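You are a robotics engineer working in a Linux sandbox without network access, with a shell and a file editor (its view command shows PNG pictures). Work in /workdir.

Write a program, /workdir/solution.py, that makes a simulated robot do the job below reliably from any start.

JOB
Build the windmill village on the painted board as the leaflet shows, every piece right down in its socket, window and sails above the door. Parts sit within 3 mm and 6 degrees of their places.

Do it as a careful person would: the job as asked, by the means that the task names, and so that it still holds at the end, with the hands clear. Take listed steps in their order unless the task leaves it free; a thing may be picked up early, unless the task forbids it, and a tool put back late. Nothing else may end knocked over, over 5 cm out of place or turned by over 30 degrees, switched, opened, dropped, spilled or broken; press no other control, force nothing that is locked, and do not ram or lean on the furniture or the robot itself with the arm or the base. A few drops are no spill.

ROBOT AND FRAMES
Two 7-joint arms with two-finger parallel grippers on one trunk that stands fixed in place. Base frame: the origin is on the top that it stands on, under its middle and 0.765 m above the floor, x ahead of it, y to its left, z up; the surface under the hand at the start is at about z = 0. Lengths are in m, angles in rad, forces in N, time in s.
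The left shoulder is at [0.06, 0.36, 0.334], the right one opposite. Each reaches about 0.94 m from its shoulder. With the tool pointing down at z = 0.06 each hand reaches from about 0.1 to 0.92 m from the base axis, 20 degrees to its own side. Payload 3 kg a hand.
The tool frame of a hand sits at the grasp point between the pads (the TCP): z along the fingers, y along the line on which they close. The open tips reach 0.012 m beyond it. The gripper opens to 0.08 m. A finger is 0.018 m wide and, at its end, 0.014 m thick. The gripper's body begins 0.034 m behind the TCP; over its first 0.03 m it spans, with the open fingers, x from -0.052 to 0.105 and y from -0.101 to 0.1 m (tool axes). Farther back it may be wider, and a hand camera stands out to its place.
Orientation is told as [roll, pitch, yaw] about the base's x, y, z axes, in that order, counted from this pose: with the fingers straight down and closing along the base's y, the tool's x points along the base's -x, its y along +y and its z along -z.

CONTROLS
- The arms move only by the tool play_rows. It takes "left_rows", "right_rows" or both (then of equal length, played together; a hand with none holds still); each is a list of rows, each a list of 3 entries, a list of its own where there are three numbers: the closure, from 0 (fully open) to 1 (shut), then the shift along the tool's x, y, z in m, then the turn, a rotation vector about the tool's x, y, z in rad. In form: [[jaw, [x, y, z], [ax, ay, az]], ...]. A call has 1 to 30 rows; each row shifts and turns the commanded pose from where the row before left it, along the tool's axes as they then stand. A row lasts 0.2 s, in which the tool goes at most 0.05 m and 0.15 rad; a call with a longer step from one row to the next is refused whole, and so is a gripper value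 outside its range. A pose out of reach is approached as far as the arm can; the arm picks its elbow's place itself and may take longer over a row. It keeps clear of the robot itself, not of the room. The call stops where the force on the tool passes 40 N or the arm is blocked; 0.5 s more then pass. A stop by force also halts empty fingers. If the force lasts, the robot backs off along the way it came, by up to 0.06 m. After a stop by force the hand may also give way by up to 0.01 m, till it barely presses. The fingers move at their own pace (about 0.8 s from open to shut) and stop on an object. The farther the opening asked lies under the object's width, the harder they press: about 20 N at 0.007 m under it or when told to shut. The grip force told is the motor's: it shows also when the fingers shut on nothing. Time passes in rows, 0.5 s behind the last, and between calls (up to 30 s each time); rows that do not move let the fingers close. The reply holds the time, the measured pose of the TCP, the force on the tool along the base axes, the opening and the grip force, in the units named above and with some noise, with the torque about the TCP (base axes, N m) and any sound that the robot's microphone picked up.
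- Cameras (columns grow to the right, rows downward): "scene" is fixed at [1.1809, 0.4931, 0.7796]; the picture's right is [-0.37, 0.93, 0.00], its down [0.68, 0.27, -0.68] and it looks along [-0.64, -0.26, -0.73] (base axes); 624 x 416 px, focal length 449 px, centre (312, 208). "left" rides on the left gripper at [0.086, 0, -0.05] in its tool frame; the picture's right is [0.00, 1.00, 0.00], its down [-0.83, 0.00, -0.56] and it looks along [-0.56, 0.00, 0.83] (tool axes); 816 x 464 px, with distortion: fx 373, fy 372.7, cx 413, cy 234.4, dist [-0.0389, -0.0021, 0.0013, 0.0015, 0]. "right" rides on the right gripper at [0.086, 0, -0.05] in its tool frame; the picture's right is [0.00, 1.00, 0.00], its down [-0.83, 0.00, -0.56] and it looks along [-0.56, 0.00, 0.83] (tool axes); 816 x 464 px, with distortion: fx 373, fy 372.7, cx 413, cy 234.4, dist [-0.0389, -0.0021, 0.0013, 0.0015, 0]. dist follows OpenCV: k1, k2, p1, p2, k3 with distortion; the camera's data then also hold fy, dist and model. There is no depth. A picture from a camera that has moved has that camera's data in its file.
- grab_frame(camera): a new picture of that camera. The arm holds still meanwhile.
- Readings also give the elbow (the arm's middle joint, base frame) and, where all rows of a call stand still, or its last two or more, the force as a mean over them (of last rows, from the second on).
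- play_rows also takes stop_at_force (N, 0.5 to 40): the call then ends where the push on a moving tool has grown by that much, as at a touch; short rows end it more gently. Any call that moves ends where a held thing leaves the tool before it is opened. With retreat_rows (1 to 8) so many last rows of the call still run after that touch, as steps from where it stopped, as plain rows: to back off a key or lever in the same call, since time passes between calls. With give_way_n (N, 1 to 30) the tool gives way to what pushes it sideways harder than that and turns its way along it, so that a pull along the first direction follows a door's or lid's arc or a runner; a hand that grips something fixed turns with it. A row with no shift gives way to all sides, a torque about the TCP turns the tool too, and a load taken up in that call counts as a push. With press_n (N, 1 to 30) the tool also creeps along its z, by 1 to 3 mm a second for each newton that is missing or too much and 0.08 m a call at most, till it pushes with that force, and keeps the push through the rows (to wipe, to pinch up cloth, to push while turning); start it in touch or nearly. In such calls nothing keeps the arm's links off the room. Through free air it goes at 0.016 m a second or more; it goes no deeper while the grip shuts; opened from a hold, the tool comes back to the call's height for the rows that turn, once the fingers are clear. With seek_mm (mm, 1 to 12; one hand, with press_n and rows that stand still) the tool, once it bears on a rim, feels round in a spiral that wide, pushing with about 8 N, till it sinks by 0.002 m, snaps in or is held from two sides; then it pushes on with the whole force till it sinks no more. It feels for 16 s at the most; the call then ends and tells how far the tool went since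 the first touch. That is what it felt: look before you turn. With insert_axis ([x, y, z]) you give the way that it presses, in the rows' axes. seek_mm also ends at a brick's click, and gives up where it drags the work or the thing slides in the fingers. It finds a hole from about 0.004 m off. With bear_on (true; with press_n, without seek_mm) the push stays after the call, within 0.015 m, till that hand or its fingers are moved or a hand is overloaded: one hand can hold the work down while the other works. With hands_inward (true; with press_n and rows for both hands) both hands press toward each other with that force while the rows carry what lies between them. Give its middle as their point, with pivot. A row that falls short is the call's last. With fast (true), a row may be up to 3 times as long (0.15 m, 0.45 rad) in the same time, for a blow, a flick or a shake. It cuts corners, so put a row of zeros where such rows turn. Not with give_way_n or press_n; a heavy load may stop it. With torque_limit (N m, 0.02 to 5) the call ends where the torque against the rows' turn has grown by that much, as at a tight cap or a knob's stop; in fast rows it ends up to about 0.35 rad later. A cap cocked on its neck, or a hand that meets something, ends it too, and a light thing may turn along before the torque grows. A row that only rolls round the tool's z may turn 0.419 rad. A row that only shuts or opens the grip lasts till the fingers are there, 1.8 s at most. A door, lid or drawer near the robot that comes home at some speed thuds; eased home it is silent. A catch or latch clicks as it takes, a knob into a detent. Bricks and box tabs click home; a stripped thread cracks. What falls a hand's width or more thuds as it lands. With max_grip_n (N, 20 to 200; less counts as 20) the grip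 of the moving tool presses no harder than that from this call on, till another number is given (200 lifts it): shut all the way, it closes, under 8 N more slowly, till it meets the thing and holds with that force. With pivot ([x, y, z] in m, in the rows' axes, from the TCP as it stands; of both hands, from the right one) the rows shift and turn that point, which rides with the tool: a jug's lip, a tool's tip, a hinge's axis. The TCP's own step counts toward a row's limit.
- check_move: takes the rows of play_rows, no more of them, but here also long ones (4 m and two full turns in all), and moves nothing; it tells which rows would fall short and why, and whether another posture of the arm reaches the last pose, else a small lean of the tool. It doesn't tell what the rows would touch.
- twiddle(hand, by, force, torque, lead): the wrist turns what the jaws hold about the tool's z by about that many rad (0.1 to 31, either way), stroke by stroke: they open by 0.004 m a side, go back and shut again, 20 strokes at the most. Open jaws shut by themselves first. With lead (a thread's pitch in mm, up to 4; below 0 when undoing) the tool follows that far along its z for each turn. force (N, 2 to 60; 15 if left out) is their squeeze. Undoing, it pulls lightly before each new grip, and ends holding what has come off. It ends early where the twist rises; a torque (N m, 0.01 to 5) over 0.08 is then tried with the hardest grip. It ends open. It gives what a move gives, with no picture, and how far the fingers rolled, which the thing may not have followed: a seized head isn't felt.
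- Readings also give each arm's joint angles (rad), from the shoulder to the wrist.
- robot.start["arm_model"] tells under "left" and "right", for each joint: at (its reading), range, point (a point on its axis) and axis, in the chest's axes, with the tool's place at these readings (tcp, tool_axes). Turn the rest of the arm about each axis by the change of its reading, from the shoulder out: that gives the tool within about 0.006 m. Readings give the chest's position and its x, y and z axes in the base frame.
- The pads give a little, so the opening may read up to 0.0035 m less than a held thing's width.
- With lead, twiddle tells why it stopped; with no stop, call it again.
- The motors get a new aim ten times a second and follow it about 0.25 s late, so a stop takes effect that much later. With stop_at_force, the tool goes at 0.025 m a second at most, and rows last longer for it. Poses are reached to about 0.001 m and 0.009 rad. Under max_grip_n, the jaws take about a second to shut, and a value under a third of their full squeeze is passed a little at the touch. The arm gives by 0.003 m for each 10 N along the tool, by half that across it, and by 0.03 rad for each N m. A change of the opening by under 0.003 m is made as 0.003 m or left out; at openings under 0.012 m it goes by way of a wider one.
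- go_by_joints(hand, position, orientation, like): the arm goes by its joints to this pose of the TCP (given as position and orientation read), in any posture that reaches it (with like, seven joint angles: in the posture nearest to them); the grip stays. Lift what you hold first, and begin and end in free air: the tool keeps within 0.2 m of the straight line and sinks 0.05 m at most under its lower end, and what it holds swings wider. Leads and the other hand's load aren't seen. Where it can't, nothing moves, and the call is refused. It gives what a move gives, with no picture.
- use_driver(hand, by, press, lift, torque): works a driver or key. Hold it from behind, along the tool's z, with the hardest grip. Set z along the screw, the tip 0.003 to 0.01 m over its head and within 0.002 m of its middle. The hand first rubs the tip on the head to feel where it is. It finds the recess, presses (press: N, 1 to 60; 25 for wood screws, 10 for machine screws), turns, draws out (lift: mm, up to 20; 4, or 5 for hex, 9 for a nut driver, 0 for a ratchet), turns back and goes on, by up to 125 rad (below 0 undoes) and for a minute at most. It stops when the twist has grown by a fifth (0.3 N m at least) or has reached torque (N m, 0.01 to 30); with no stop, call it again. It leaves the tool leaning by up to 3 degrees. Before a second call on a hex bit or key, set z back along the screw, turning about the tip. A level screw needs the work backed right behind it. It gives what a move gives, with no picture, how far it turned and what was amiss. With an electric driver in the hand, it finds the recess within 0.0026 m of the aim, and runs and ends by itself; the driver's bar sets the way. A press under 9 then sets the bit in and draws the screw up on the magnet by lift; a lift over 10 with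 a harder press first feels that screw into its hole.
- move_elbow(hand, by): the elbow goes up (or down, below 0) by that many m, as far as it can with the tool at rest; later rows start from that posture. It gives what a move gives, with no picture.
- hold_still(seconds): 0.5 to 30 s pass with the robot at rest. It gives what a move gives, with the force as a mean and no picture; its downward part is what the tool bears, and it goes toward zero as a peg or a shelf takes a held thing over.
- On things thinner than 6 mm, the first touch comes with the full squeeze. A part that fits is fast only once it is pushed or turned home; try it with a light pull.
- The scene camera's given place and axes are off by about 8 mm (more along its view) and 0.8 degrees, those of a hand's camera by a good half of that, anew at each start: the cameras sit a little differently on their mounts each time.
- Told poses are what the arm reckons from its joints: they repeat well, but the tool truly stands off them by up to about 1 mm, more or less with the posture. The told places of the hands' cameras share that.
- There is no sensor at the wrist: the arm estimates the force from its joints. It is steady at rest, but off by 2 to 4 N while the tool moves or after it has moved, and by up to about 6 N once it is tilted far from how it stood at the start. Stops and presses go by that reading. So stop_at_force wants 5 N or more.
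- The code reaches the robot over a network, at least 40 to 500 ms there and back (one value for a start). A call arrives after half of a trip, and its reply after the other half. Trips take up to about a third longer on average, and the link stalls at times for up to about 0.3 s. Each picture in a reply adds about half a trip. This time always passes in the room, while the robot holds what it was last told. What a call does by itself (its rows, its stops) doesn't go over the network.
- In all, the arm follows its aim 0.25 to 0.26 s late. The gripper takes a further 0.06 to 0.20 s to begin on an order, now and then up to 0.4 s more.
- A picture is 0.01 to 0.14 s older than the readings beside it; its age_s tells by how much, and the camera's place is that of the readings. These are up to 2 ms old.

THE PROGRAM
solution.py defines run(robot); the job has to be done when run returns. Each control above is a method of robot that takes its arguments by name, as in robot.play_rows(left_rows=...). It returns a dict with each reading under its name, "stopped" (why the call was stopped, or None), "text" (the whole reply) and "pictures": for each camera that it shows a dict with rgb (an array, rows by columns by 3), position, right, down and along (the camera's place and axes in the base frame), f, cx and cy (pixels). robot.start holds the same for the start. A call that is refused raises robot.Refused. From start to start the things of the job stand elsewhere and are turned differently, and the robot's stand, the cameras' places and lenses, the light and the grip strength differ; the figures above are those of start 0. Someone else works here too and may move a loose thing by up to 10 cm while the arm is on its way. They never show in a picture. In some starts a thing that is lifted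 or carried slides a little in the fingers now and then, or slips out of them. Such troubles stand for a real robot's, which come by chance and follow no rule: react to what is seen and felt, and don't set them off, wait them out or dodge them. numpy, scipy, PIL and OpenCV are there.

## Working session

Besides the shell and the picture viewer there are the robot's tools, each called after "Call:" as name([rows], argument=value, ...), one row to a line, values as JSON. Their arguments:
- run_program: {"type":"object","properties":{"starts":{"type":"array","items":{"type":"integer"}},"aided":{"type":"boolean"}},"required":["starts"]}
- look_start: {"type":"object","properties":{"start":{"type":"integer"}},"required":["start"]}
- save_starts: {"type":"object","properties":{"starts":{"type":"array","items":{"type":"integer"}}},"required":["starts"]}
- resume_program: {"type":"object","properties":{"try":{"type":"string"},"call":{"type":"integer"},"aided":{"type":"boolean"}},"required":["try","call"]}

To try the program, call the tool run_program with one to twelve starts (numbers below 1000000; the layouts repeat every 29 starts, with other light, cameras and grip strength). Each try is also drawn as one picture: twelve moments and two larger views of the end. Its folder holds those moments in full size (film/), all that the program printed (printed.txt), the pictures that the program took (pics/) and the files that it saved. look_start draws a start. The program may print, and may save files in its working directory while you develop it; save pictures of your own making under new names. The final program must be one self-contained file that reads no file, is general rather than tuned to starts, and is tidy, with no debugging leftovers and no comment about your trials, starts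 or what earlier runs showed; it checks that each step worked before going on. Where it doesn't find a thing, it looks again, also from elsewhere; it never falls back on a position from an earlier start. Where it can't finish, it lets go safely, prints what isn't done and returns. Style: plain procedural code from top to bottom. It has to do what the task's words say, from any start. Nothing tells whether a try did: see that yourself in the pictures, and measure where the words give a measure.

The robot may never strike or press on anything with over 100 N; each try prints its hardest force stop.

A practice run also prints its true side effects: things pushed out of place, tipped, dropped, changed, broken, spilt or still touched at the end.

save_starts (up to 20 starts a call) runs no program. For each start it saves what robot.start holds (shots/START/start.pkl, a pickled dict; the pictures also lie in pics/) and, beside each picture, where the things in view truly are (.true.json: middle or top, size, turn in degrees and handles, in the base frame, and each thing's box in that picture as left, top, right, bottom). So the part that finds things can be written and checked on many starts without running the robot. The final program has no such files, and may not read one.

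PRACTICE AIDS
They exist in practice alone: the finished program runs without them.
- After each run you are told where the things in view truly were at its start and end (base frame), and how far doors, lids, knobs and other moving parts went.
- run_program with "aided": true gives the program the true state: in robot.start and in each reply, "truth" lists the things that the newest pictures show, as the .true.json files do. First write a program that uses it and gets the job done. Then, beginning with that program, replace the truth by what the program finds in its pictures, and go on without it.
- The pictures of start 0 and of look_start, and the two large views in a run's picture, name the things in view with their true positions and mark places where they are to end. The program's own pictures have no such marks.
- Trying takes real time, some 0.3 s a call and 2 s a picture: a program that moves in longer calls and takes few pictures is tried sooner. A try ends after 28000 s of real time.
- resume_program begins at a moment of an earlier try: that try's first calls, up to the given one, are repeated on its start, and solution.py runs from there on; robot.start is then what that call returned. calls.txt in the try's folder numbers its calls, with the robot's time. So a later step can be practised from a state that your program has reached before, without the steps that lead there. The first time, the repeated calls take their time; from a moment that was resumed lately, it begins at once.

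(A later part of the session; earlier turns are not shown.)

```bash
cd /workdir && cat src/e_room.py
```

```text
# ---------------------------------------------------------------- keeping clear of things

def crust(hulls, spacing):
    """Points on the faces and edges of convex hulls."""
    solids = [solid(hull) for hull in hulls]
    edges = [np.linspace(a, b, int(norm(b - a) / spacing) + 2) for s in solids for a, b, _, _ in s["edges"]]
    points = np.vstack([s["corners"] for s in solids] + edges + [skin_points(s, spacing)[:, :3] for s in solids])
    return points[thin_out(points, spacing)]


HAND_HULLS = [np.vstack([box((-19, 19), (-98, 98), (-34,)), box((-21, 21), (-103, 103), (-45, -110))]),
              box((-52, -28), (-17, 17), (-46, -86)), lathe([(34, -88), (45, -112), (45, -150)], 12),
              slab([(86, -47), (107, -66), (90, -87), (68, -68)], (-18, 18)),
              slab([(20, -86), (20, -100), (80, -80), (76, -68)], (-7, 7)), box((-28, 28), (-96, 96), (-112, -150))]
FINGER_HULLS = [box((-9, 9), (0, 14.5), (12, -9)),
                np.vstack([box((-9, 9), (2, 15), (-9,)), box((-10.5, 10.5), (6, 27), (-24, -34))])]
HAND_FINE, HAND_COARSE = crust(HAND_HULLS, 8 * MM), crust(HAND_HULLS, 15 * MM)
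FINGER_FINE, FINGER_COARSE = crust(FINGER_HULLS, 4 * MM), crust(FINGER_HULLS, 12 * MM)
FINGER = joined([solid(hull) for hull in FINGER_HULLS])
POST_BALLS = np.array([(0, 0, 0.03, 0.06), (-0.02, 0, 0.1, 0.09)] + [(0, 0, z, 0.045) for z in np.arange(0.2, 0.9, 0.06)])


def both_fingers(points, opening):
    """One finger's points as both fingers', for one opening or for an array of them."""
    moved = points + np.multiply.outer(opening / 2, Y)[..., None, :]
    return np.concatenate([moved, moved * (1, -1, 1)], -2)


def relief(points, cell, spreads, floor=0.0, hanging=np.zeros((0, 3))):
    """A height map of points, with the top and underside of hanging ones, in layers widened by so many cells."""
    both = np.vstack([points, hanging])[:, :2]
    corner = both.min(0) - (max(spreads) + 2) * cell
    heights = np.full((*(((both.max(0) - corner) / cell).astype(int) + max(spreads) + 3), 3), (floor, -9, -9), np.float32)
    for k, some in enumerate((points, hanging, hanging * (1, 1, -1))):
        np.maximum.at(heights[..., k], tuple(((some[:, :2] - corner) / cell).astype(int).T), some[:, 2].astype(np.float32))
    discs = [(np.hypot(*np.mgrid[-n:n + 1, -n:n + 1]) < n + 0.5).astype(np.uint8) for n in spreads]
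    return {"corner": corner, "cell": cell, "layers": [cv2.dilate(heights, disc) for disc in discs]}


def above(heights, layer, points):
    """How high points lie over a layer of a height map, or how far under what hangs there."""
    grid = heights["layers"][layer]
    i, j = (np.clip(((points[..., k] - heights["corner"][k]) / heights["cell"]).astype(int), 0, grid.shape[k] - 1)
            for k in (0, 1))
    z, there = points[..., 2], grid.reshape(-1, 3).take(i * grid.shape[1] + j, axis=0)
    return np.minimum(z - there[..., 0], np.maximum(z - there[..., 1], -there[..., 2] - z))


def surroundings(job, without=None):
    """Height maps of all that is known to be on the table, but for one piece."""
    points = [job["clutter"], job["tall"], carry(job["board"], BOARD_POINTS)]
    points += [carry(T, job["kit"][name]["points"]) for name, T in job["poses"].items() if name != without]
    points = np.vstack(points)
    return {"fine": relief(points, 2 * MM, (0, 1, 3, 6), hanging=job["hanging"]),
            "coarse": relief(points, 10 * MM, (2, 5, 8), hanging=job["hanging"])}


def joints_of(job, hand):
    return np.array(job["reading"][hand + "_joint angles"])


def gap_to_balls(points, middles, radii):
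    """For stacks of points and of balls, the distance from each point to the nearest ball."""
    squares = ((points ** 2).sum(-1)[..., None] + (middles ** 2).sum(-1)[..., None, :]
               - 2 * points @ np.swapaxes(middles, -1, -2))
    return (np.sqrt(np.maximum(squares, 0)) - radii).min(-1)


def gap_to_robot(job, hand, points):
    """The distance from points to the pedestals of both arms, to the post and to the other arm."""
    other = HANDS[hand == "left"]
    frames = link_frames(other, joints_of(job, other))
    on_hand = [(0, -0.07, -0.07), (0, 0.07, -0.07), (0, 0, -0.04), (0.07, 0, -0.07)]
    middles = np.vstack([arm_balls(frames), carry(frames[6], on_hand), POST_BALLS[:, :3]])
    gap = gap_to_balls(points, middles, np.r_[ARM_BALLS[:, 4], [0.07] * 4, POST_BALLS[:, 3]] + 0.02)
    for shoulder in SHOULDER.values():
        pedestal = np.interp(points[..., 2], (0, 0.14, 0.33, 0.4), (0.076, 0.057, 0.057, -0.1))
        gap = np.minimum(gap, norm(points[..., :2] - shoulder[:2], axis=-1) - pedestal)
    return gap


def arm_gap(job, hand, joints, room, carried):
    """For a stack of postures, the least gap between the arm and the room, or the robot and itself."""
    frames = link_frames(hand, joints)
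    balls, radii = arm_balls(frames), ARM_BALLS[:, 4]
    points = carry(frames[:, 6], carried)
    gaps = [above(room["coarse"], k, balls[:, 4:]) - np.sqrt(np.maximum(0, radii[4:] ** 2 - aside ** 2))
            for k, aside in enumerate((0, 0.015, 0.045))]
    gaps += [gap_to_robot(job, hand, balls[:, 5:]) - radii[5:], gap_to_robot(job, hand, points),
             gap_to_balls(points, balls[:, :12], radii[:12]),
             gap_to_balls(balls[:, 11:], balls[:, :4], radii[:4]) - radii[11:]]
    return np.hstack(gaps).min(1)


def hand_points(opening, shape=None, held=None):
    """Points that cover a hand, its fingers and a piece that it holds, in the tool's frame."""
    points = [HAND_COARSE, both_fingers(FINGER_COARSE, np.float64(opening))]
    if shape:
        points.append(carry(held, shape["points"][thin_out(shape["points"], 10 * MM)]))
    return np.vstack(points)


def carried_points(job, hand):
    held = job["held"]
    load = (job["kit"][held["name"]], held["pose"]) if held and held["hand"] == hand else ()
    return hand_points(job["reading"][hand + "_width"], *load)


def in_free_air(tools, room, carried):
    return above(room["fine"], 3, carry(tools, carried)).min(-1) > 0.012


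def best_posture(job, hand, tools, costs, room, near=None, carried=HAND_COARSE, gap=0.025):
    """The cheapest clear posture for any of the tool poses: (index of the pose, joints), or None."""
    index, joints = postures(hand, tools)
    cost = np.asarray(costs)[index] + strain(joints)
    cost += 0.2 * norm(joints - joints_of(job, hand), axis=1) if near is None else 3 * norm(joints - near, axis=1)
    order = np.argsort(cost)[:3000]
    for first in range(0, len(order), 60):
        batch = order[first:first + 60]
        clear = batch[arm_gap(job, hand, joints[batch], room, carried) > gap]
        if len(clear):
            return index[clear[0]], joints[clear[0]]
    return None


def leg_is_clear(job, hand, start, end, room, carried):
    """Whether a straight line of joints keeps its distance, or at least comes no nearer than it begins."""
    joints = np.linspace(start, end, int(norm(end - start) / 0.03) + 3)
    for every in (8, 1):
        if not in_free_air(tool_at(hand, joints[1:-1:every]), room, carried).all():
            return False
        gaps = arm_gap(job, hand, joints[::2 * every], room, carried)
        if gaps.min() < min(0.012, gaps[0] - 0.002):
            return False
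    return True


def route(job, hand, goal, room, detour):
    """Postures that lead to the goal through free air, each in a straight line of joints from the last."""
    start, carried = joints_of(job, hand), carried_points(job, hand)
    if not detour and leg_is_clear(job, hand, start, goal, room, carried):
        return [goal]
    stops = []
    for joints, rise in itertools.product((start, goal), (0.05, 0.12, 0.22)):
        T = tool_at(hand, joints)
        outward = unit((T[:3, 3] - SHOULDER[hand]) * (1, 1, 0))
        raised = np.array([shift(rise * (Z + k * outward)) @ T for k in (0, -0.5, 0.5)])
        found = best_posture(job, hand, raised, (0, 0.2, 0.2), room, joints, carried)
        if found:
            stops.append(found[1])
    for round_ in range(5):
        shares = job["chance"].random((24, 1))
        random = start + shares * (goal - start) + job["chance"].normal(0, 0.15 + 0.12 * round_, (24, 7))
        random += job["chance"].random((24, 1)) * ((0, -0.2, 0, 2.0, 0, 1.3, 0) - random) * (0, 1, 0.5, 1, 0, 1, 0)
        random = np.clip(random, JOINT_LOW + 0.1, JOINT_HIGH - 0.1)
        tools = tool_at(hand, random)
        good = in_free_air(tools, room, carried) & (arm_gap(job, hand, random, room, carried) > 0.03)
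        stops += list(random[good & (tools[:, 2, 3] < 0.65) & (tools[:, 0, 3] > 0)])
        nodes = np.array([start, goal] + stops)
        lengths = norm(nodes[:, None] - nodes, axis=2) + 0.2
        queue = [(lengths[0, k] + lengths[k, 1], [0, k]) for k in range(2, len(nodes))]
        reached = {0}
        while queue:
            queue.sort(reverse=True)
            estimate, path = queue.pop()
            last = path[-1]
            if last in reached or not leg_is_clear(job, hand, nodes[path[-2]], nodes[last], room, carried):
                continue
            if last == 1:
                return list(nodes[path[1:]])
            reached.add(last)
            queue += [(estimate - lengths[last, 1] + lengths[last, k] + lengths[k, 1], path + [k])
                      for k in range(len(nodes)) if k not in reached]
    return None
```

```bash
cd /workdir && cat src/j_plan.py src/k_work.py
```

```text
# ---------------------------------------------------------------- choosing a grip

PLAY = 13 * MM
LEAST_PLAY = 6 * MM


def openings(tools, widths, play=PLAY):
    """How far to open the jaws round a piece: wider where they close on a slope."""
    return np.minimum(OPEN, widths + play + 0.07 * abs(tools[..., 2, 1]))


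def roomy_opening(room, tool, width):
    """The opening with as much play as the things beside the fingers allow."""
    choices = openings(tool, width, np.linspace(PLAY, LEAST_PLAY, 8))
    clear = above(room["fine"], 1, carry(tool, both_fingers(FINGER_FINE, choices))).min(1) > 0
    return choices[clear.argmax() if clear.any() else -1]


def lowest_over(heights, layer, tools, points):
    """For each tool pose, the least height of its points over a layer of a height map."""
    parts = [above(heights, layer, carry(tools[k:k + 200], points if points.ndim == 2 else points[k:k + 200])).min(1)
             for k in range(0, len(tools), 200)]
    return np.concatenate([np.zeros(0)] + parts)


def clears_piece(shape, up, chosen):
    """Those of the chosen grasps that the open hand can take and leave along a direction in the piece."""
    lying = turned_up(up)
    heights = relief(carry(lying, np.vstack([shape["points"], shape["corners"]])), MM, (1, 4), floor=-1)
    chosen = chosen[shape["grasps"][chosen, :3, 2] @ up < -0.2]
    for points in (HAND_COARSE, HAND_FINE):
        chosen = chosen[lowest_over(heights, 1, lying @ shape["grasps"][chosen], points) > 2.5 * MM]
    fingers = both_fingers(FINGER_FINE, openings(lying @ shape["grasps"][chosen], shape["widths"][chosen]) - 4 * MM)
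    return chosen[lowest_over(heights, 0, lying @ shape["grasps"][chosen], fingers) > 0.7 * MM]


def crowding(job, hand, room, tools, widths):
    """A cost for how near the hand comes to other things at these poses; infinite where it would touch."""
    costs = np.zeros(len(tools))
    narrow, wide = openings(tools, widths, LEAST_PLAY), openings(tools, widths)
    tests = [(FINGER_COARSE, narrow, 1, 1.2, np.inf), (HAND_COARSE, None, 2, 5, np.inf), (FINGER_FINE, widths, 0, 1, np.inf),
             (FINGER_FINE, narrow, 1, 1.2, np.inf), (HAND_FINE, None, 2, 5, np.inf),
             (FINGER_FINE, wide, 1, 1.2, 1), (FINGER_COARSE, wide, 2, 3, 0.7), (HAND_COARSE, None, 3, 12, 1)]
    for points, jaws, layer, margin, cost in tests:
        free = np.flatnonzero(np.isfinite(costs))
        if jaws is not None:
            points = both_fingers(points, jaws[free])
        costs[free[lowest_over(room["fine"], layer, tools[free], points) < margin * MM]] += cost
    free = np.flatnonzero(np.isfinite(costs))
    gaps = gap_to_robot(job, hand, carry(tools[free], HAND_COARSE[::6])).min(1, initial=1)
    costs[free] += np.where(gaps > 0.015, np.clip(2 - gaps / 0.025, 0, 2), np.inf)
    return costs


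def awkwardness(hand, tools):
    """The strain of the easiest posture for each tool pose; infinite out of reach."""
    costs = np.full(len(tools), np.inf)
    index, joints = postures(hand, tools, 60)
    np.minimum.at(costs, index, strain(joints))
    return costs


def stance_costs(job, hand, room, tools, widths):
    costs = crowding(job, hand, room, tools, widths) + 2 * np.arccos(np.clip(-tools[:, 2, 2], -1, 1)) ** 2
    for failed in job["failed"]:
        costs += 3 * ((abs(tools - failed)[:, :3, :3].max((1, 2)) < 0.3) & (abs(tools - failed)[:, :3, 3].max(1) < 0.02))
    free = np.isfinite(costs)
    costs[free] += awkwardness(hand, tools[free])
    return costs


def hover_posture(job, hand, tool, way, room, carried):
    """A posture in free air from which the tool gets to its pose against that way, or None."""
    there = best_posture(job, hand, tool[None], [0], room, gap=0.012)
    if there is None:
        return None
    backed = np.array([shift(way * min(d, 0.05) + Z * max(0, d - 0.05)) @ tool for d in np.arange(0.03, 0.26, 0.01)])
    free = in_free_air(shift(-5 * MM * Z) @ backed, room, carried)
    found = best_posture(job, hand, backed[free][:1], [0], room, there[1], gap=0.012)
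    return found[1] if found and abs(found[1] - there[1]).max() < 0.9 else None


def seat_of(job, name):
    """Where a piece belongs: over what it stands on as that is, and turned as the board is."""
    shape = job["kit"][name]
    if shape["on"] is None:
        return job["board"] @ shape["seat"]
    seat = job["poses"][shape["on"]] @ shape["seat"]
    return pose(job["board"][:3, :3], seat[:3, 3]) if shape["mark"] else seat


def way_out(job, name):
    """The direction in which a piece lifts off: along its axis where it may stand in a hole, else straight up."""
    T, seat = job["poses"][name], seat_of(job, name)
    if norm(T[:3, 3] - seat[:3, 3]) < 0.015 and T[:3, 2] @ seat[:3, 2] > 0.95:
        return seat[:3, 2]
    return T[:3, 2] if np.cos(12 * DEG) < T[2, 2] < np.cos(3 * DEG) else Z


def pick_costs(job, hand, name):
    """The cost of each grasp on a piece as it lies."""
    shape, T = job["kit"][name], job["poses"][name]
    costs = np.full(len(shape["grasps"]), np.inf)
    chosen = clears_piece(shape, way_out(job, name) @ T[:3, :3], np.arange(len(costs)))
    costs[chosen] = stance_costs(job, hand, surroundings(job, name), T @ shape["grasps"][chosen], shape["widths"][chosen])
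    return costs + shape["costs"]


def pick_posture(job, hand, name, grasp, room):
    shape = job["kit"][name]
    tool = job["poses"][name] @ shape["grasps"][grasp]
    return hover_posture(job, hand, tool, way_out(job, name), room, hand_points(openings(tool, shape["widths"][grasp])))


def spins_of(shape):
    return np.array([turn(Z * 2 * np.pi * k / shape["alike"]) for k in range(shape["alike"])])


def plan_seating(job, hand, name, socket, at_pick):
    """A grasp that serves both where the piece lies and in a socket, with the piece's spin there; or None."""
    shape, seat = job["kit"][name], seat_of(job, socket)
    room, whole = surroundings(job, name), surroundings(job)
    chosen = clears_piece(shape, Z, np.flatnonzero(np.isfinite(at_pick)))
    spins = spins_of(shape)
    spin, grasp = (grid.ravel() for grid in np.meshgrid(np.arange(len(spins)), chosen))
    spun = spins[spin] @ shape["grasps"][grasp]
    _, first, same = np.unique((spun + 1e-7).round(4).reshape(-1, 16) + 0, axis=0, return_index=True, return_inverse=True)
    at_seat = stance_costs(job, hand, room, seat @ spun[first], shape["widths"][grasp[first]])
    if shape["mark"]:
        at_seat += 1.5 * (1 + spun[first, 1, 0])
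    costs = at_pick[grasp] + at_seat[same]
    for _ in range(80):
        if not np.isfinite(costs).any():
            break
        k = costs.argmin()
        load = hand_points(shape["widths"][grasp[k]], shape, inv(shape["grasps"][grasp[k]]))
        if pick_posture(job, hand, name, grasp[k], whole) is None:
            at_pick[grasp[k]] = costs[grasp == grasp[k]] = np.inf
        elif hover_posture(job, hand, seat @ spun[k], seat[:3, 2], room, load) is None:
            costs[same == same[k]] = np.inf
        else:
            return {"grasp": grasp[k], "socket": socket, "spin": spins[spin[k]]}
    return None


def free_spots(job, hand, room, radius):
    """Places on the bare table with that much room round them, the handiest first."""
    spots = carry(job["board"], box(np.arange(-0.4, 0.4, 0.02), np.arange(-0.4, 0.3, 0.02), (0,))) * (1, 1, 0)
    things = room["fine"]["corner"] + np.argwhere(room["fine"]["layers"][0].max(2) > 6 * MM) * room["fine"]["cell"]
    space = cKDTree(things).query(spots[:, :2], [12])[0][:, 0]
    seen = np.vstack([job["clutter"], carry(job["board"], BOARD_POINTS)])[:, :2]
    ways = lathe([(1, 0)], 24)[:, :2]
    inside = (np.percentile(seen @ ways.T, 99.5, axis=0) - spots[:, :2] @ ways.T).min(1)
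    costs = norm(spots - job["board"][:3, 3], axis=1) - 3 * np.minimum(space, 0.11) - 2 * np.minimum(inside, 0.12)
    for side in (hand, nearer_hand(job["board"][:3, 3])):
        costs += 3 * np.maximum(0, abs(norm(spots[:, :2] - SHOULDER[side][:2], axis=1) - 0.5) - 0.13)
    kept = []
    for k in np.argsort(costs):
        if space[k] > radius and inside[k] > 0.06 and all(norm(spots[k] - other) > 0.035 for other in kept):
            kept.append(spots[k])
    return kept[:8]


def plan_resting(job, hand, name, grasps, widths, at_pick):
    """A way to lay the piece on a free spot with one of these grasps, as nearly upright as can be; or None."""
    shape = job["kit"][name]
    room, whole = surroundings(job, name), surroundings(job)
    spots = free_spots(job, hand, room, shape["radius"] + 5 * MM)
    leans = np.array([pose(FINGERS_DOWN) @ turn(Y * a * DEG) for a in np.arange(-75, 76, 7.5)])
    lean, grasp = (grid.ravel() for grid in np.meshgrid(np.arange(len(leans)), np.flatnonzero(np.isfinite(at_pick))))
    if not spots or not len(grasp):
        return None
    laid = leans[lean] @ inv(grasps[grasp])
    lowest = (laid[:, 2, :3] @ shape["hull"].T).min(1) + laid[:, 2, 3]
    under_hand = np.minimum(carry(leans, HAND_FINE)[..., 2].min(1) - 8 * MM, carry(leans, FINGER_FINE)[..., 2].min(1) - 3 * MM)
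    up = UPS.query(laid[:, 2, :3])[1]
    rest = shape["rest"][up]
    tipping = np.arccos(np.clip((laid[:, 2, :3] * UPS.data[rest]).sum(1), -1, 1))
    costs = (at_pick[grasp] + 2 * np.arccos(-leans[lean, 2, 2]) ** 2 + 12 * np.arccos(UPS.data[rest, 2])
             + 5 * tipping + 150 * (shape["heights"][up] - shape["heights"][rest]))
    costs[under_hand[lean] < lowest] = np.inf
    places = np.array([shift(spot) @ turn(Z * a * DEG) for spot in spots for a in range(0, 360, 30)])
    for _ in range(150):
        k = costs.argmin()
        if np.isinf(costs[k]):
            break
        costs[k] = np.inf
        if not job["held"] and not len(clears_piece(shape, laid[k, 2, :3], grasp[k:k + 1])):
            continue
        if not job["held"] and pick_posture(job, hand, name, grasp[k], whole) is None:
            costs[grasp == grasp[k]] = np.inf
            continue
        poses, held = places @ shift(-Z * lowest[k]) @ laid[k], grasps[grasp[k]]
        there = stance_costs(job, hand, room, poses @ held, np.full(len(poses), widths[grasp[k]]))
        there += np.arange(len(poses)) // 12 * 0.3 + 0.5 * job["chance"].random(len(poses))
        load = hand_points(widths[grasp[k]], shape, inv(held))
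        for n in np.argsort(there)[:4]:
            if np.isfinite(there[n]) and hover_posture(job, hand, poses[n] @ held, Z, room, load) is not None:
                return {"grasp": grasp[k], "socket": None, "pose": poses[n]}
    return None


def plan_move(job, hand, name):
    """The next move for a piece: to its seat, else to where it can be gripped anew. A tree may wait in a free hole."""
    at_pick = pick_costs(job, hand, name)
    spare = [tree for tree in TREES if name in TREES and tree != name and tree not in job["seated"]]
    for socket in [name] + spare * int(job["poses"][name][2, 2] < 0.9):
        plan = plan_seating(job, hand, name, socket, at_pick) if name not in job["unmarked"] else None
        if plan:
            return plan
    return plan_resting(job, hand, name, job["kit"][name]["grasps"], job["kit"][name]["widths"], at_pick)


# ---------------------------------------------------------------- looking closely

GLIMPSED, SEEN, SURE = 0.52, 0.62, 0.74  # scores of a fit


def neighbours(job, name, point):
    """The board and the other pieces that may hide something near a point."""
    return [(BOARD_BULK, job["board"])] + [(job["kit"][other], T) for other, T in job["poses"].items()
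                                           if other != name and norm(T[:3, 3] - point) < 0.2]


def move_board(job, board):
    """Takes a new pose of the board, and with it of all that stands on it."""
    for name, T in job["poses"].items():
        if (abs(carry(inv(job["board"]), T[:3, 3])[:2]) < BOARD_HALF * MM).all():
            job["poses"][name] = board @ inv(job["board"]) @ T
    job["board"] = board


def follow_board(job, view):
    seen = board_seen(job, view)
    if seen is not None:
        move_board(job, seen)
    return seen is not None


def tied_to_board(job, view):
    """The view with its pose taken from the board's paint, where that shows."""
    seen = board_seen(job, view)
    if seen is None:
        return view
    change = job["board"] @ inv(seen)
    return dict(view, pose=change @ view["pose"], tool=change @ view["tool"],
                fingers=[(shape, change @ T) for shape, T in view["fingers"]])


def find_board(job, hand):
    """Looks at the whole board from above, in case that it has been moved."""
    for distance in (0.28, 0.38):
        cameras = camera_poses(job["board"][:3, 3], bearings((60, 75, 90)), (distance,))
        if bring_camera(job, hand, cameras, 8 * (1 + cameras[:, 2, 2]), surroundings(job)):
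            view = snap(job, hand)
            if follow_board(job, view):
                return True
            seen = board_seen(dict(job, board=spot_board(view, job["board"][:3, 3], 0.3)[0]), view, 30)
            if seen is not None:
                move_board(job, seen)
                return follow_board(job, view)
    return False


def view_from_new_side(job, hand, name, views):
    """One more close view of a piece, from a side that these views leave out; or None."""
    shape, T = job["kit"][name], job["poses"][name]
    middle = carry(T, shape["middle"])
    near = 0.11 + 1.2 * shape["radius"]
    ways = np.array(bearings((35, 50, 65), 30))
    costs = 1.5 * abs(ways[:, 2] + 0.7)
    for view in views:
        costs += 4 * np.maximum(0, ways @ unit(middle - view["pose"][:3, 3]) - (0.0 if name in job["unmarked"] else 0.45))
    if shape["mark"] and not views:
        costs -= ways @ T[:3, 1]
    for other in neighbours(job, name, middle):
        costs += [4 * hidden_by(*other, middle - near * way, carry(T, shape["points"][:30])).mean() for way in ways]
    cameras = camera_poses(middle, ways, (near, near + 0.05, near + 0.12), range(0, 360, 45))
    costs = np.repeat(costs, len(cameras) // len(ways)) + 12 * norm(cameras[:, :3, 3] - middle, axis=1)
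    if not bring_camera(job, hand, cameras, 3 * costs, surroundings(job)):
        return None
    view = snap(job, hand)
    return tied_to_board(job, view) if (abs(carry(inv(job["board"]), middle)[:2]) < BOARD_HALF * MM).all() else view


def level_ground(job, name):
    """Takes the grain out of the heights round a piece, as its lowest point tells what it rests on."""
    shape, T, clutter = job["kit"][name], job["poses"][name], job["clutter"]
    ground = max(0, carry(T, shape["hull"])[:, 2].min())
    near = norm(clutter[:, :2] - carry(T, shape["middle"])[:2], axis=1) < shape["radius"] + 0.04
    clutter[near & (abs(clutter[:, 2] - ground - 1.25 * MM) < 1.25 * MM), 2] = ground


def measure(job, name, views):
    """A piece's pose in these views, allowing that it has leaned over on its peg: (pose, score)."""
    shape, T = job["kit"][name], job["poses"][name]
    others = neighbours(job, name, T[:3, 3])
    leaning = [T @ turn(way) for way in lathe([(9 * DEG, 0)], 8) if shape["tippy"]]
    T, score = best_fit(shape, views, loose_belief(shape, T, 3, 6), others, job["chance"], 8 * len(views) - 8, leaning)
    if shape["mark"]:
        T, clarity = face_mark(shape, T, views, others)
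        (job["unmarked"].discard if clarity > 0.2 else job["unmarked"].add)(name)
        return best_fit(shape, views, belief(T, T, 1.5, (2, 2, 5)), others, job["chance"], 4)
    return best_fit(shape, views, loose_belief(shape, T, 2, 3), others, job["chance"], 4)


def look_closely(job, hand, name):
    """Measures a piece's pose from two sides, or from more while in doubt; False if it is not there."""
    views, score = [], 0
    for _ in range(5):
        view = view_from_new_side(job, hand, name, views)
        if view is None:
            break
        views.append(view)
        if len(views) < 2:
            continue
        T, score = measure(job, name, views)
        if score > SEEN:
            job["poses"][name] = T
            level_ground(job, name)
        if (score > SURE or len(views) > 2) and (score < SEEN or name not in job["unmarked"]):
            break
    return score > SEEN


def seat_error(job, name):
    """How far a piece is from its seat: (sideways, along the socket, angle)."""
    shape = job["kit"][name]
    off = inv(seat_of(job, name)) @ job["poses"][name]
    angle = min(norm(turn_of(off @ spin)) for spin in spins_of(shape))
    return norm(off[:2, 3]), off[2, 3], np.arccos(min(1, off[2, 2])) if shape["alike"] == ROUND else angle


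def sits_well(job, name):
    """Whether a piece is in its place, with more to spare when it has just been set. The sails droop on their axle."""
    aside, proud, angle = seat_error(job, name)
    limit = 5 if name in job["seated"] or name == "sail cross" else 3.5
    return aside < 2.5 * MM and abs(proud) < 2 * MM and angle < limit * DEG


# ---------------------------------------------------------------- picking up and setting down

TOUCH = 7
OVERSHOOT = 6 * MM


def see_held(job, view):
    """Measures how the piece sits in the fingers, as it may have slid."""
    held = job["held"]
    shape, T = job["kit"][held["name"]], view["tool"] @ held["pose"]
    sliding = belief(T, view["tool"], (4, 0.7, 4), (3, 8, 4))
    followed = follow_skin(shape, *held["first seen"], view, sliding) if shape["ragged"] else None
    if followed is not None:
        held["pose"] = inv(view["tool"]) @ followed
        return True
    others = neighbours(job, held["name"], T[:3, 3])
    still = best_fit(shape, [view], belief(T, view["tool"], 0.5, 1.5), others, job["chance"], 1)
    slid = best_fit(shape, [view], sliding, others, job["chance"], 12)
    T, score = slid if slid[1] > still[1] + 0.04 else still
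    held["pose"] = inv(view["tool"]) @ T
    return score > GLIMPSED


def reaches(job, hand, target):
    rows = rows_between(job["aim"][hand], target, job["opening"][hand], 0.02)
    return "fall short" not in " ".join(job["robot"].check_move(**{hand + "_rows": rows}))


def back_off(job, hand, way):
    glide(job, hand, shift(0.035 * way) @ job["aim"][hand], 0.008)


def pick(job, hand, name, grasp):
    """Takes a piece up, after a last look that it still lies there."""
    shape, way, room = job["kit"][name], way_out(job, name), surroundings(job)
    hold, width = shape["grasps"][grasp], shape["widths"][grasp]
    joints = pick_posture(job, hand, name, grasp, room)
    wide = roomy_opening(surroundings(job, name), job["poses"][name] @ hold, width)
    set_jaws(job, hand, wide)
    if joints is None or not travel(job, hand, joints, room) or not reaches(job, hand, job["poses"][name] @ hold):
        job["failed"].append(job["poses"][name] @ hold)
        return False
    others = neighbours(job, name, job["poses"][name][:3, 3])
    T, score = best_fit(shape, [snap(job, hand)], loose_belief(shape, job["poses"][name], 0.7, 0.3), others, job["chance"], 3)
    if score < GLIMPSED:
        return False
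    glide(job, hand, shift(way * (way @ (job["aim"][hand] - T @ hold)[:3, 3])) @ T @ hold)
    if glide(job, hand, T @ hold, 0.005, stop_at_force=TOUCH + 2) and settle(job, hand, T @ hold):
        view = snap(job, hand)
        T = fit_edges(shape, T, [view], loose_belief(shape, T, 0.5, 0.2), others, (5, 3))[0]
        gripped = set_jaws(job, hand, 0)
        if abs(gripped - width) < 6 * MM and gripped > 1.5 * MM:
            job["held"] = {"hand": hand, "name": name, "pose": inv(tool_pose(job, hand)) @ T, "width": gripped,
                           "first seen": (T, view)}
            del job["poses"][name]
            see_held(job, snap(job, hand))
            back_off(job, hand, way)
            return True
        set_jaws(job, hand, max(wide, gripped + PLAY))
    job["failed"].append(T @ hold)
    back_off(job, hand, way)
    return False


def let_go(job, way):
    held = job["held"]
    tool = tool_pose(job, held["hand"])
    wide = roomy_opening(surroundings(job), tool, held["width"] + MM)
    job["poses"][held["name"]] = tool @ held["pose"]
    if not holding(job):
        lose(job, held["name"], tool @ held["pose"])
    job["held"] = None
    set_jaws(job, held["hand"], wide)
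    back_off(job, held["hand"], way)


def carry_over(job, goal, way):
    """Brings the held piece to free air over a goal."""
    hand, room = job["held"]["hand"], surroundings(job)
    joints = hover_posture(job, hand, goal @ inv(job["held"]["pose"]), way, room, carried_points(job, hand))
    return joints is not None and travel(job, hand, joints, room) and holding(job)


def lay_down(job, goal):
    """Lowers the held piece onto the table till it touches."""
    held = job["held"]
    hand = held["hand"]
    if not carry_over(job, goal, Z):
        return False
    tool = goal @ inv(held["pose"])
    see_held(job, snap(job, hand))
    tool = shift(-Z * carry(tool @ held["pose"], job["kit"][held["name"]]["hull"])[:, 2].min()) @ tool
    if glide(job, hand, shift(Z * 4 * MM) @ tool, 0.005, stop_at_force=TOUCH + 2):
        glide(job, hand, shift(-Z * MM) @ tool, 0.001, stop_at_force=TOUCH)
    let_go(job, Z)
    return True


def line_up(job, plan, offset):
    """Steers the held piece by sight to an offset from its seat."""
    held = job["held"]
    hand = held["hand"]
    for _ in range(4):
        target = seat_of(job, plan["socket"]) @ shift(offset) @ plan["spin"] @ inv(held["pose"])
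        change = inv(tool_pose(job, hand) @ held["pose"]) @ target @ held["pose"]
        if norm(change[:3, 3]) < 0.5 * MM and norm(turn_of(change)) < 0.8 * DEG:
            break
        if norm(change[:3, 3]) > 5 * MM and not glide(job, hand, target, 0.005, stop_at_force=TOUCH + 2):
            return False
        settle(job, hand, target)
        view = snap(job, hand)
        follow_board(job, view)
        if not holding(job) or not see_held(job, view):
            return False
    return True


def way_left(job, seat):
    """How far the held piece still has to go along its socket."""
    return (tool_pose(job, job["held"]["hand"]) @ job["held"]["pose"] - seat)[:3, 3] @ seat[:3, 2]


def advance(job, seat, left):
    hand = job["held"]["hand"]
    glide(job, hand, shift(seat[:3, 2] * (left - way_left(job, seat))) @ job["aim"][hand], 0.0012, stop_at_force=TOUCH)
    return snap(job, hand)


def lower_in(job, seat):
    """Lowers the held piece till it touches; False if that is on the socket's rim."""
    see_held(job, advance(job, seat, -OVERSHOOT))
    return way_left(job, seat) < job["kit"][job["held"]["name"]]["depth"] - 3.5 * MM


def slide_in(job, seat):
    """Slides the sails' axle in. The mill would tip before any force is felt, so its roof is watched instead."""
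    held = job["held"]
    shape = job["kit"][held["name"]]

    def roof_at(left, prior):
        view = tied_to_board(job, advance(job, seat, left))
        sails = (shape, view["tool"] @ held["pose"])
        return best_fit(job["kit"][shape["on"]], [view], prior, [sails], job["chance"], 6)[0]

    roof = job["poses"][shape["on"]]
    yielding = belief(roof, seat, (0.3, 0.3, 2.5), 0.3)
    for left in np.array([0.85, 0.65, 0.4, 0.2]) * shape["depth"]:
        if departure(yielding, roof_at(left, yielding))[2] < -2 * MM:
            job["poses"][shape["on"]] = roof_at(shape["depth"] + 2 * MM, belief(roof, roof, (0.7, 0.7, 0.1), (0.1, 0.1, 3)))
            return False
    advance(job, seat, 0)
    return True


def bring_to_socket(job, plan):
    """Brings the held piece over its socket; False if it has slid so that the hand would not fit there."""
    held = job["held"]
    hand = held["hand"]
    for _ in range(3):
        seat = seat_of(job, plan["socket"]) @ plan["spin"]
        expected = seat @ inv(held["pose"])
        if not carry_over(job, seat, seat[:3, 2]):
            return False
        view = snap(job, hand)
        if not see_held(job, view) or not (follow_board(job, view) or find_board(job, hand)):
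            return False
        tool = seat_of(job, plan["socket"]) @ plan["spin"] @ inv(held["pose"])
        if norm((tool - expected)[:3, 3]) < 6 * MM and norm((view["tool"] - tool_pose(job, hand))[:3, 3]) < 2 * MM:
            points = np.vstack([HAND_FINE, both_fingers(FINGER_FINE, np.float64(held["width"] + LEAST_PLAY))])
            return above(surroundings(job)["fine"], 0, carry(tool, points)).min() > -2 * MM
    return False


def insert(job, plan):
    """Sets the held piece into its socket, trying a little to each side if it lands on the rim.

    A top-heavy piece is let go just clear of the socket's walls and floor, as it tips when it is under strain."""
    hand, shape = job["held"]["hand"], job["kit"][job["held"]["name"]]
    if not bring_to_socket(job, plan):
        return False
    way = seat_of(job, plan["socket"])[:3, 2]
    for aside in np.vstack([np.zeros((2, 3)), lathe([(1.5 * MM, 0)], 4), lathe([(2.8 * MM, 0)], 6)]):
        if not line_up(job, plan, aside + Z * (shape["depth"] + 4 * MM)):
            break
        seat = seat_of(job, plan["socket"])
        if (lower_in if way[2] > 0.9 else slide_in)(job, seat):
            if shape["tippy"] and way[2] > 0.9:
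                line_up(job, plan, aside + Z * (way_left(job, seat) + 1.6 * MM))
            let_go(job, way)
            return True
        glide(job, hand, shift(way * 6 * MM) @ job["aim"][hand], 0.003)
    back_off(job, hand, way)
    return False


def move_piece(job, hand, name, plan):
    """Carries out a plan. A piece that can't be set down as planned is laid aside; one that slips out is sought."""
    came_from = job["poses"][name]
    if not pick(job, hand, name, plan["grasp"]):
        return
    if insert(job, plan) if plan["socket"] else lay_down(job, plan["pose"]):
        return
    held = job["held"]
    if holding(job):
        aside = plan_resting(job, hand, name, inv(held["pose"])[None], [held["width"]], np.zeros(1))
        if (aside and lay_down(job, aside["pose"])) or lay_down(job, came_from):
            return
    if holding(job):
        glide(job, hand, shift(-Z * job["aim"][hand][2, 3]) @ job["aim"][hand], 0.003, stop_at_force=TOUCH)
    let_go(job, Z)


def set_piece(job, name):
    """Looks, moves and looks again till a piece is seen to sit in its place."""
    for _ in range(10):
        if name not in job["poses"] and not search(job, name):
            return False
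        place = job["poses"][name][:3, 3]
        hands = sorted(HANDS, key=lambda hand: reach_to(hand, job["board"][:3, 3]) + 5 * max(0.75, reach_to(hand, place)))
        for hand in hands:
            if not make_ready(job, hand):
                continue
            if not look_closely(job, hand, name) and hand == hands[0]:
                job["refuted"][name].append(job["poses"][name])
                lose(job, name, job["poses"][name])
                break
            if sits_well(job, name):
                return True
            if any(job["kit"][other]["on"] == name for other in job["seated"]):
                return False
            plan = plan_move(job, hand, name)
            if plan:
                move_piece(job, hand, name, plan)
                break
        else:
            survey(job, place * (1, 1, 0) + lathe([(0.06, 0)], 2), [])
    return False


# ---------------------------------------------------------------- the job

def begin(robot):
    job = {"robot": robot, "reading": robot.start, "chance": np.random.default_rng(0), "kit": build_kit(),
           "working": None, "held": None, "opening": dict.fromkeys(HANDS, OPEN), "mount": {}, "gain": {},
           "poses": {}, "last seen": {}, "seated": [], "failed": [], "unmarked": set(),
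           "clutter": np.zeros((0, 3)), "tall": np.zeros((0, 3)), "hanging": np.zeros((0, 3))}
    job["refuted"] = {name: [] for name in job["kit"]}
    job["aim"] = {hand: tool_pose(job, hand) for hand in HANDS}
    job["camera"] = {hand: inv(job["aim"][hand]) @ view_of(robot.start["pictures"][hand])["pose"] for hand in HANDS}
    job["board"] = spot_board(view_of(robot.start["pictures"]["scene"]), (0.55, 0), 0.55)[0]
    for hand in HANDS:
        glide(job, hand, shift(Z * (0.38 - job["aim"][hand][2, 3])) @ job["aim"][hand])
    look_around(job, "left")
    return job


def run(robot):
    job = begin(robot)
    for name in job["kit"]:
        if name not in job["seated"]:
            if not set_piece(job, name):
                break
            job["seated"].append(name)
    undone = [name for name in job["kit"] if name not in job["seated"] or not set_piece(job, name)]
    for hand in HANDS:
        park(job, hand)
    print("Not done: " + ", ".join(undone) if undone else "The village is built.")
```

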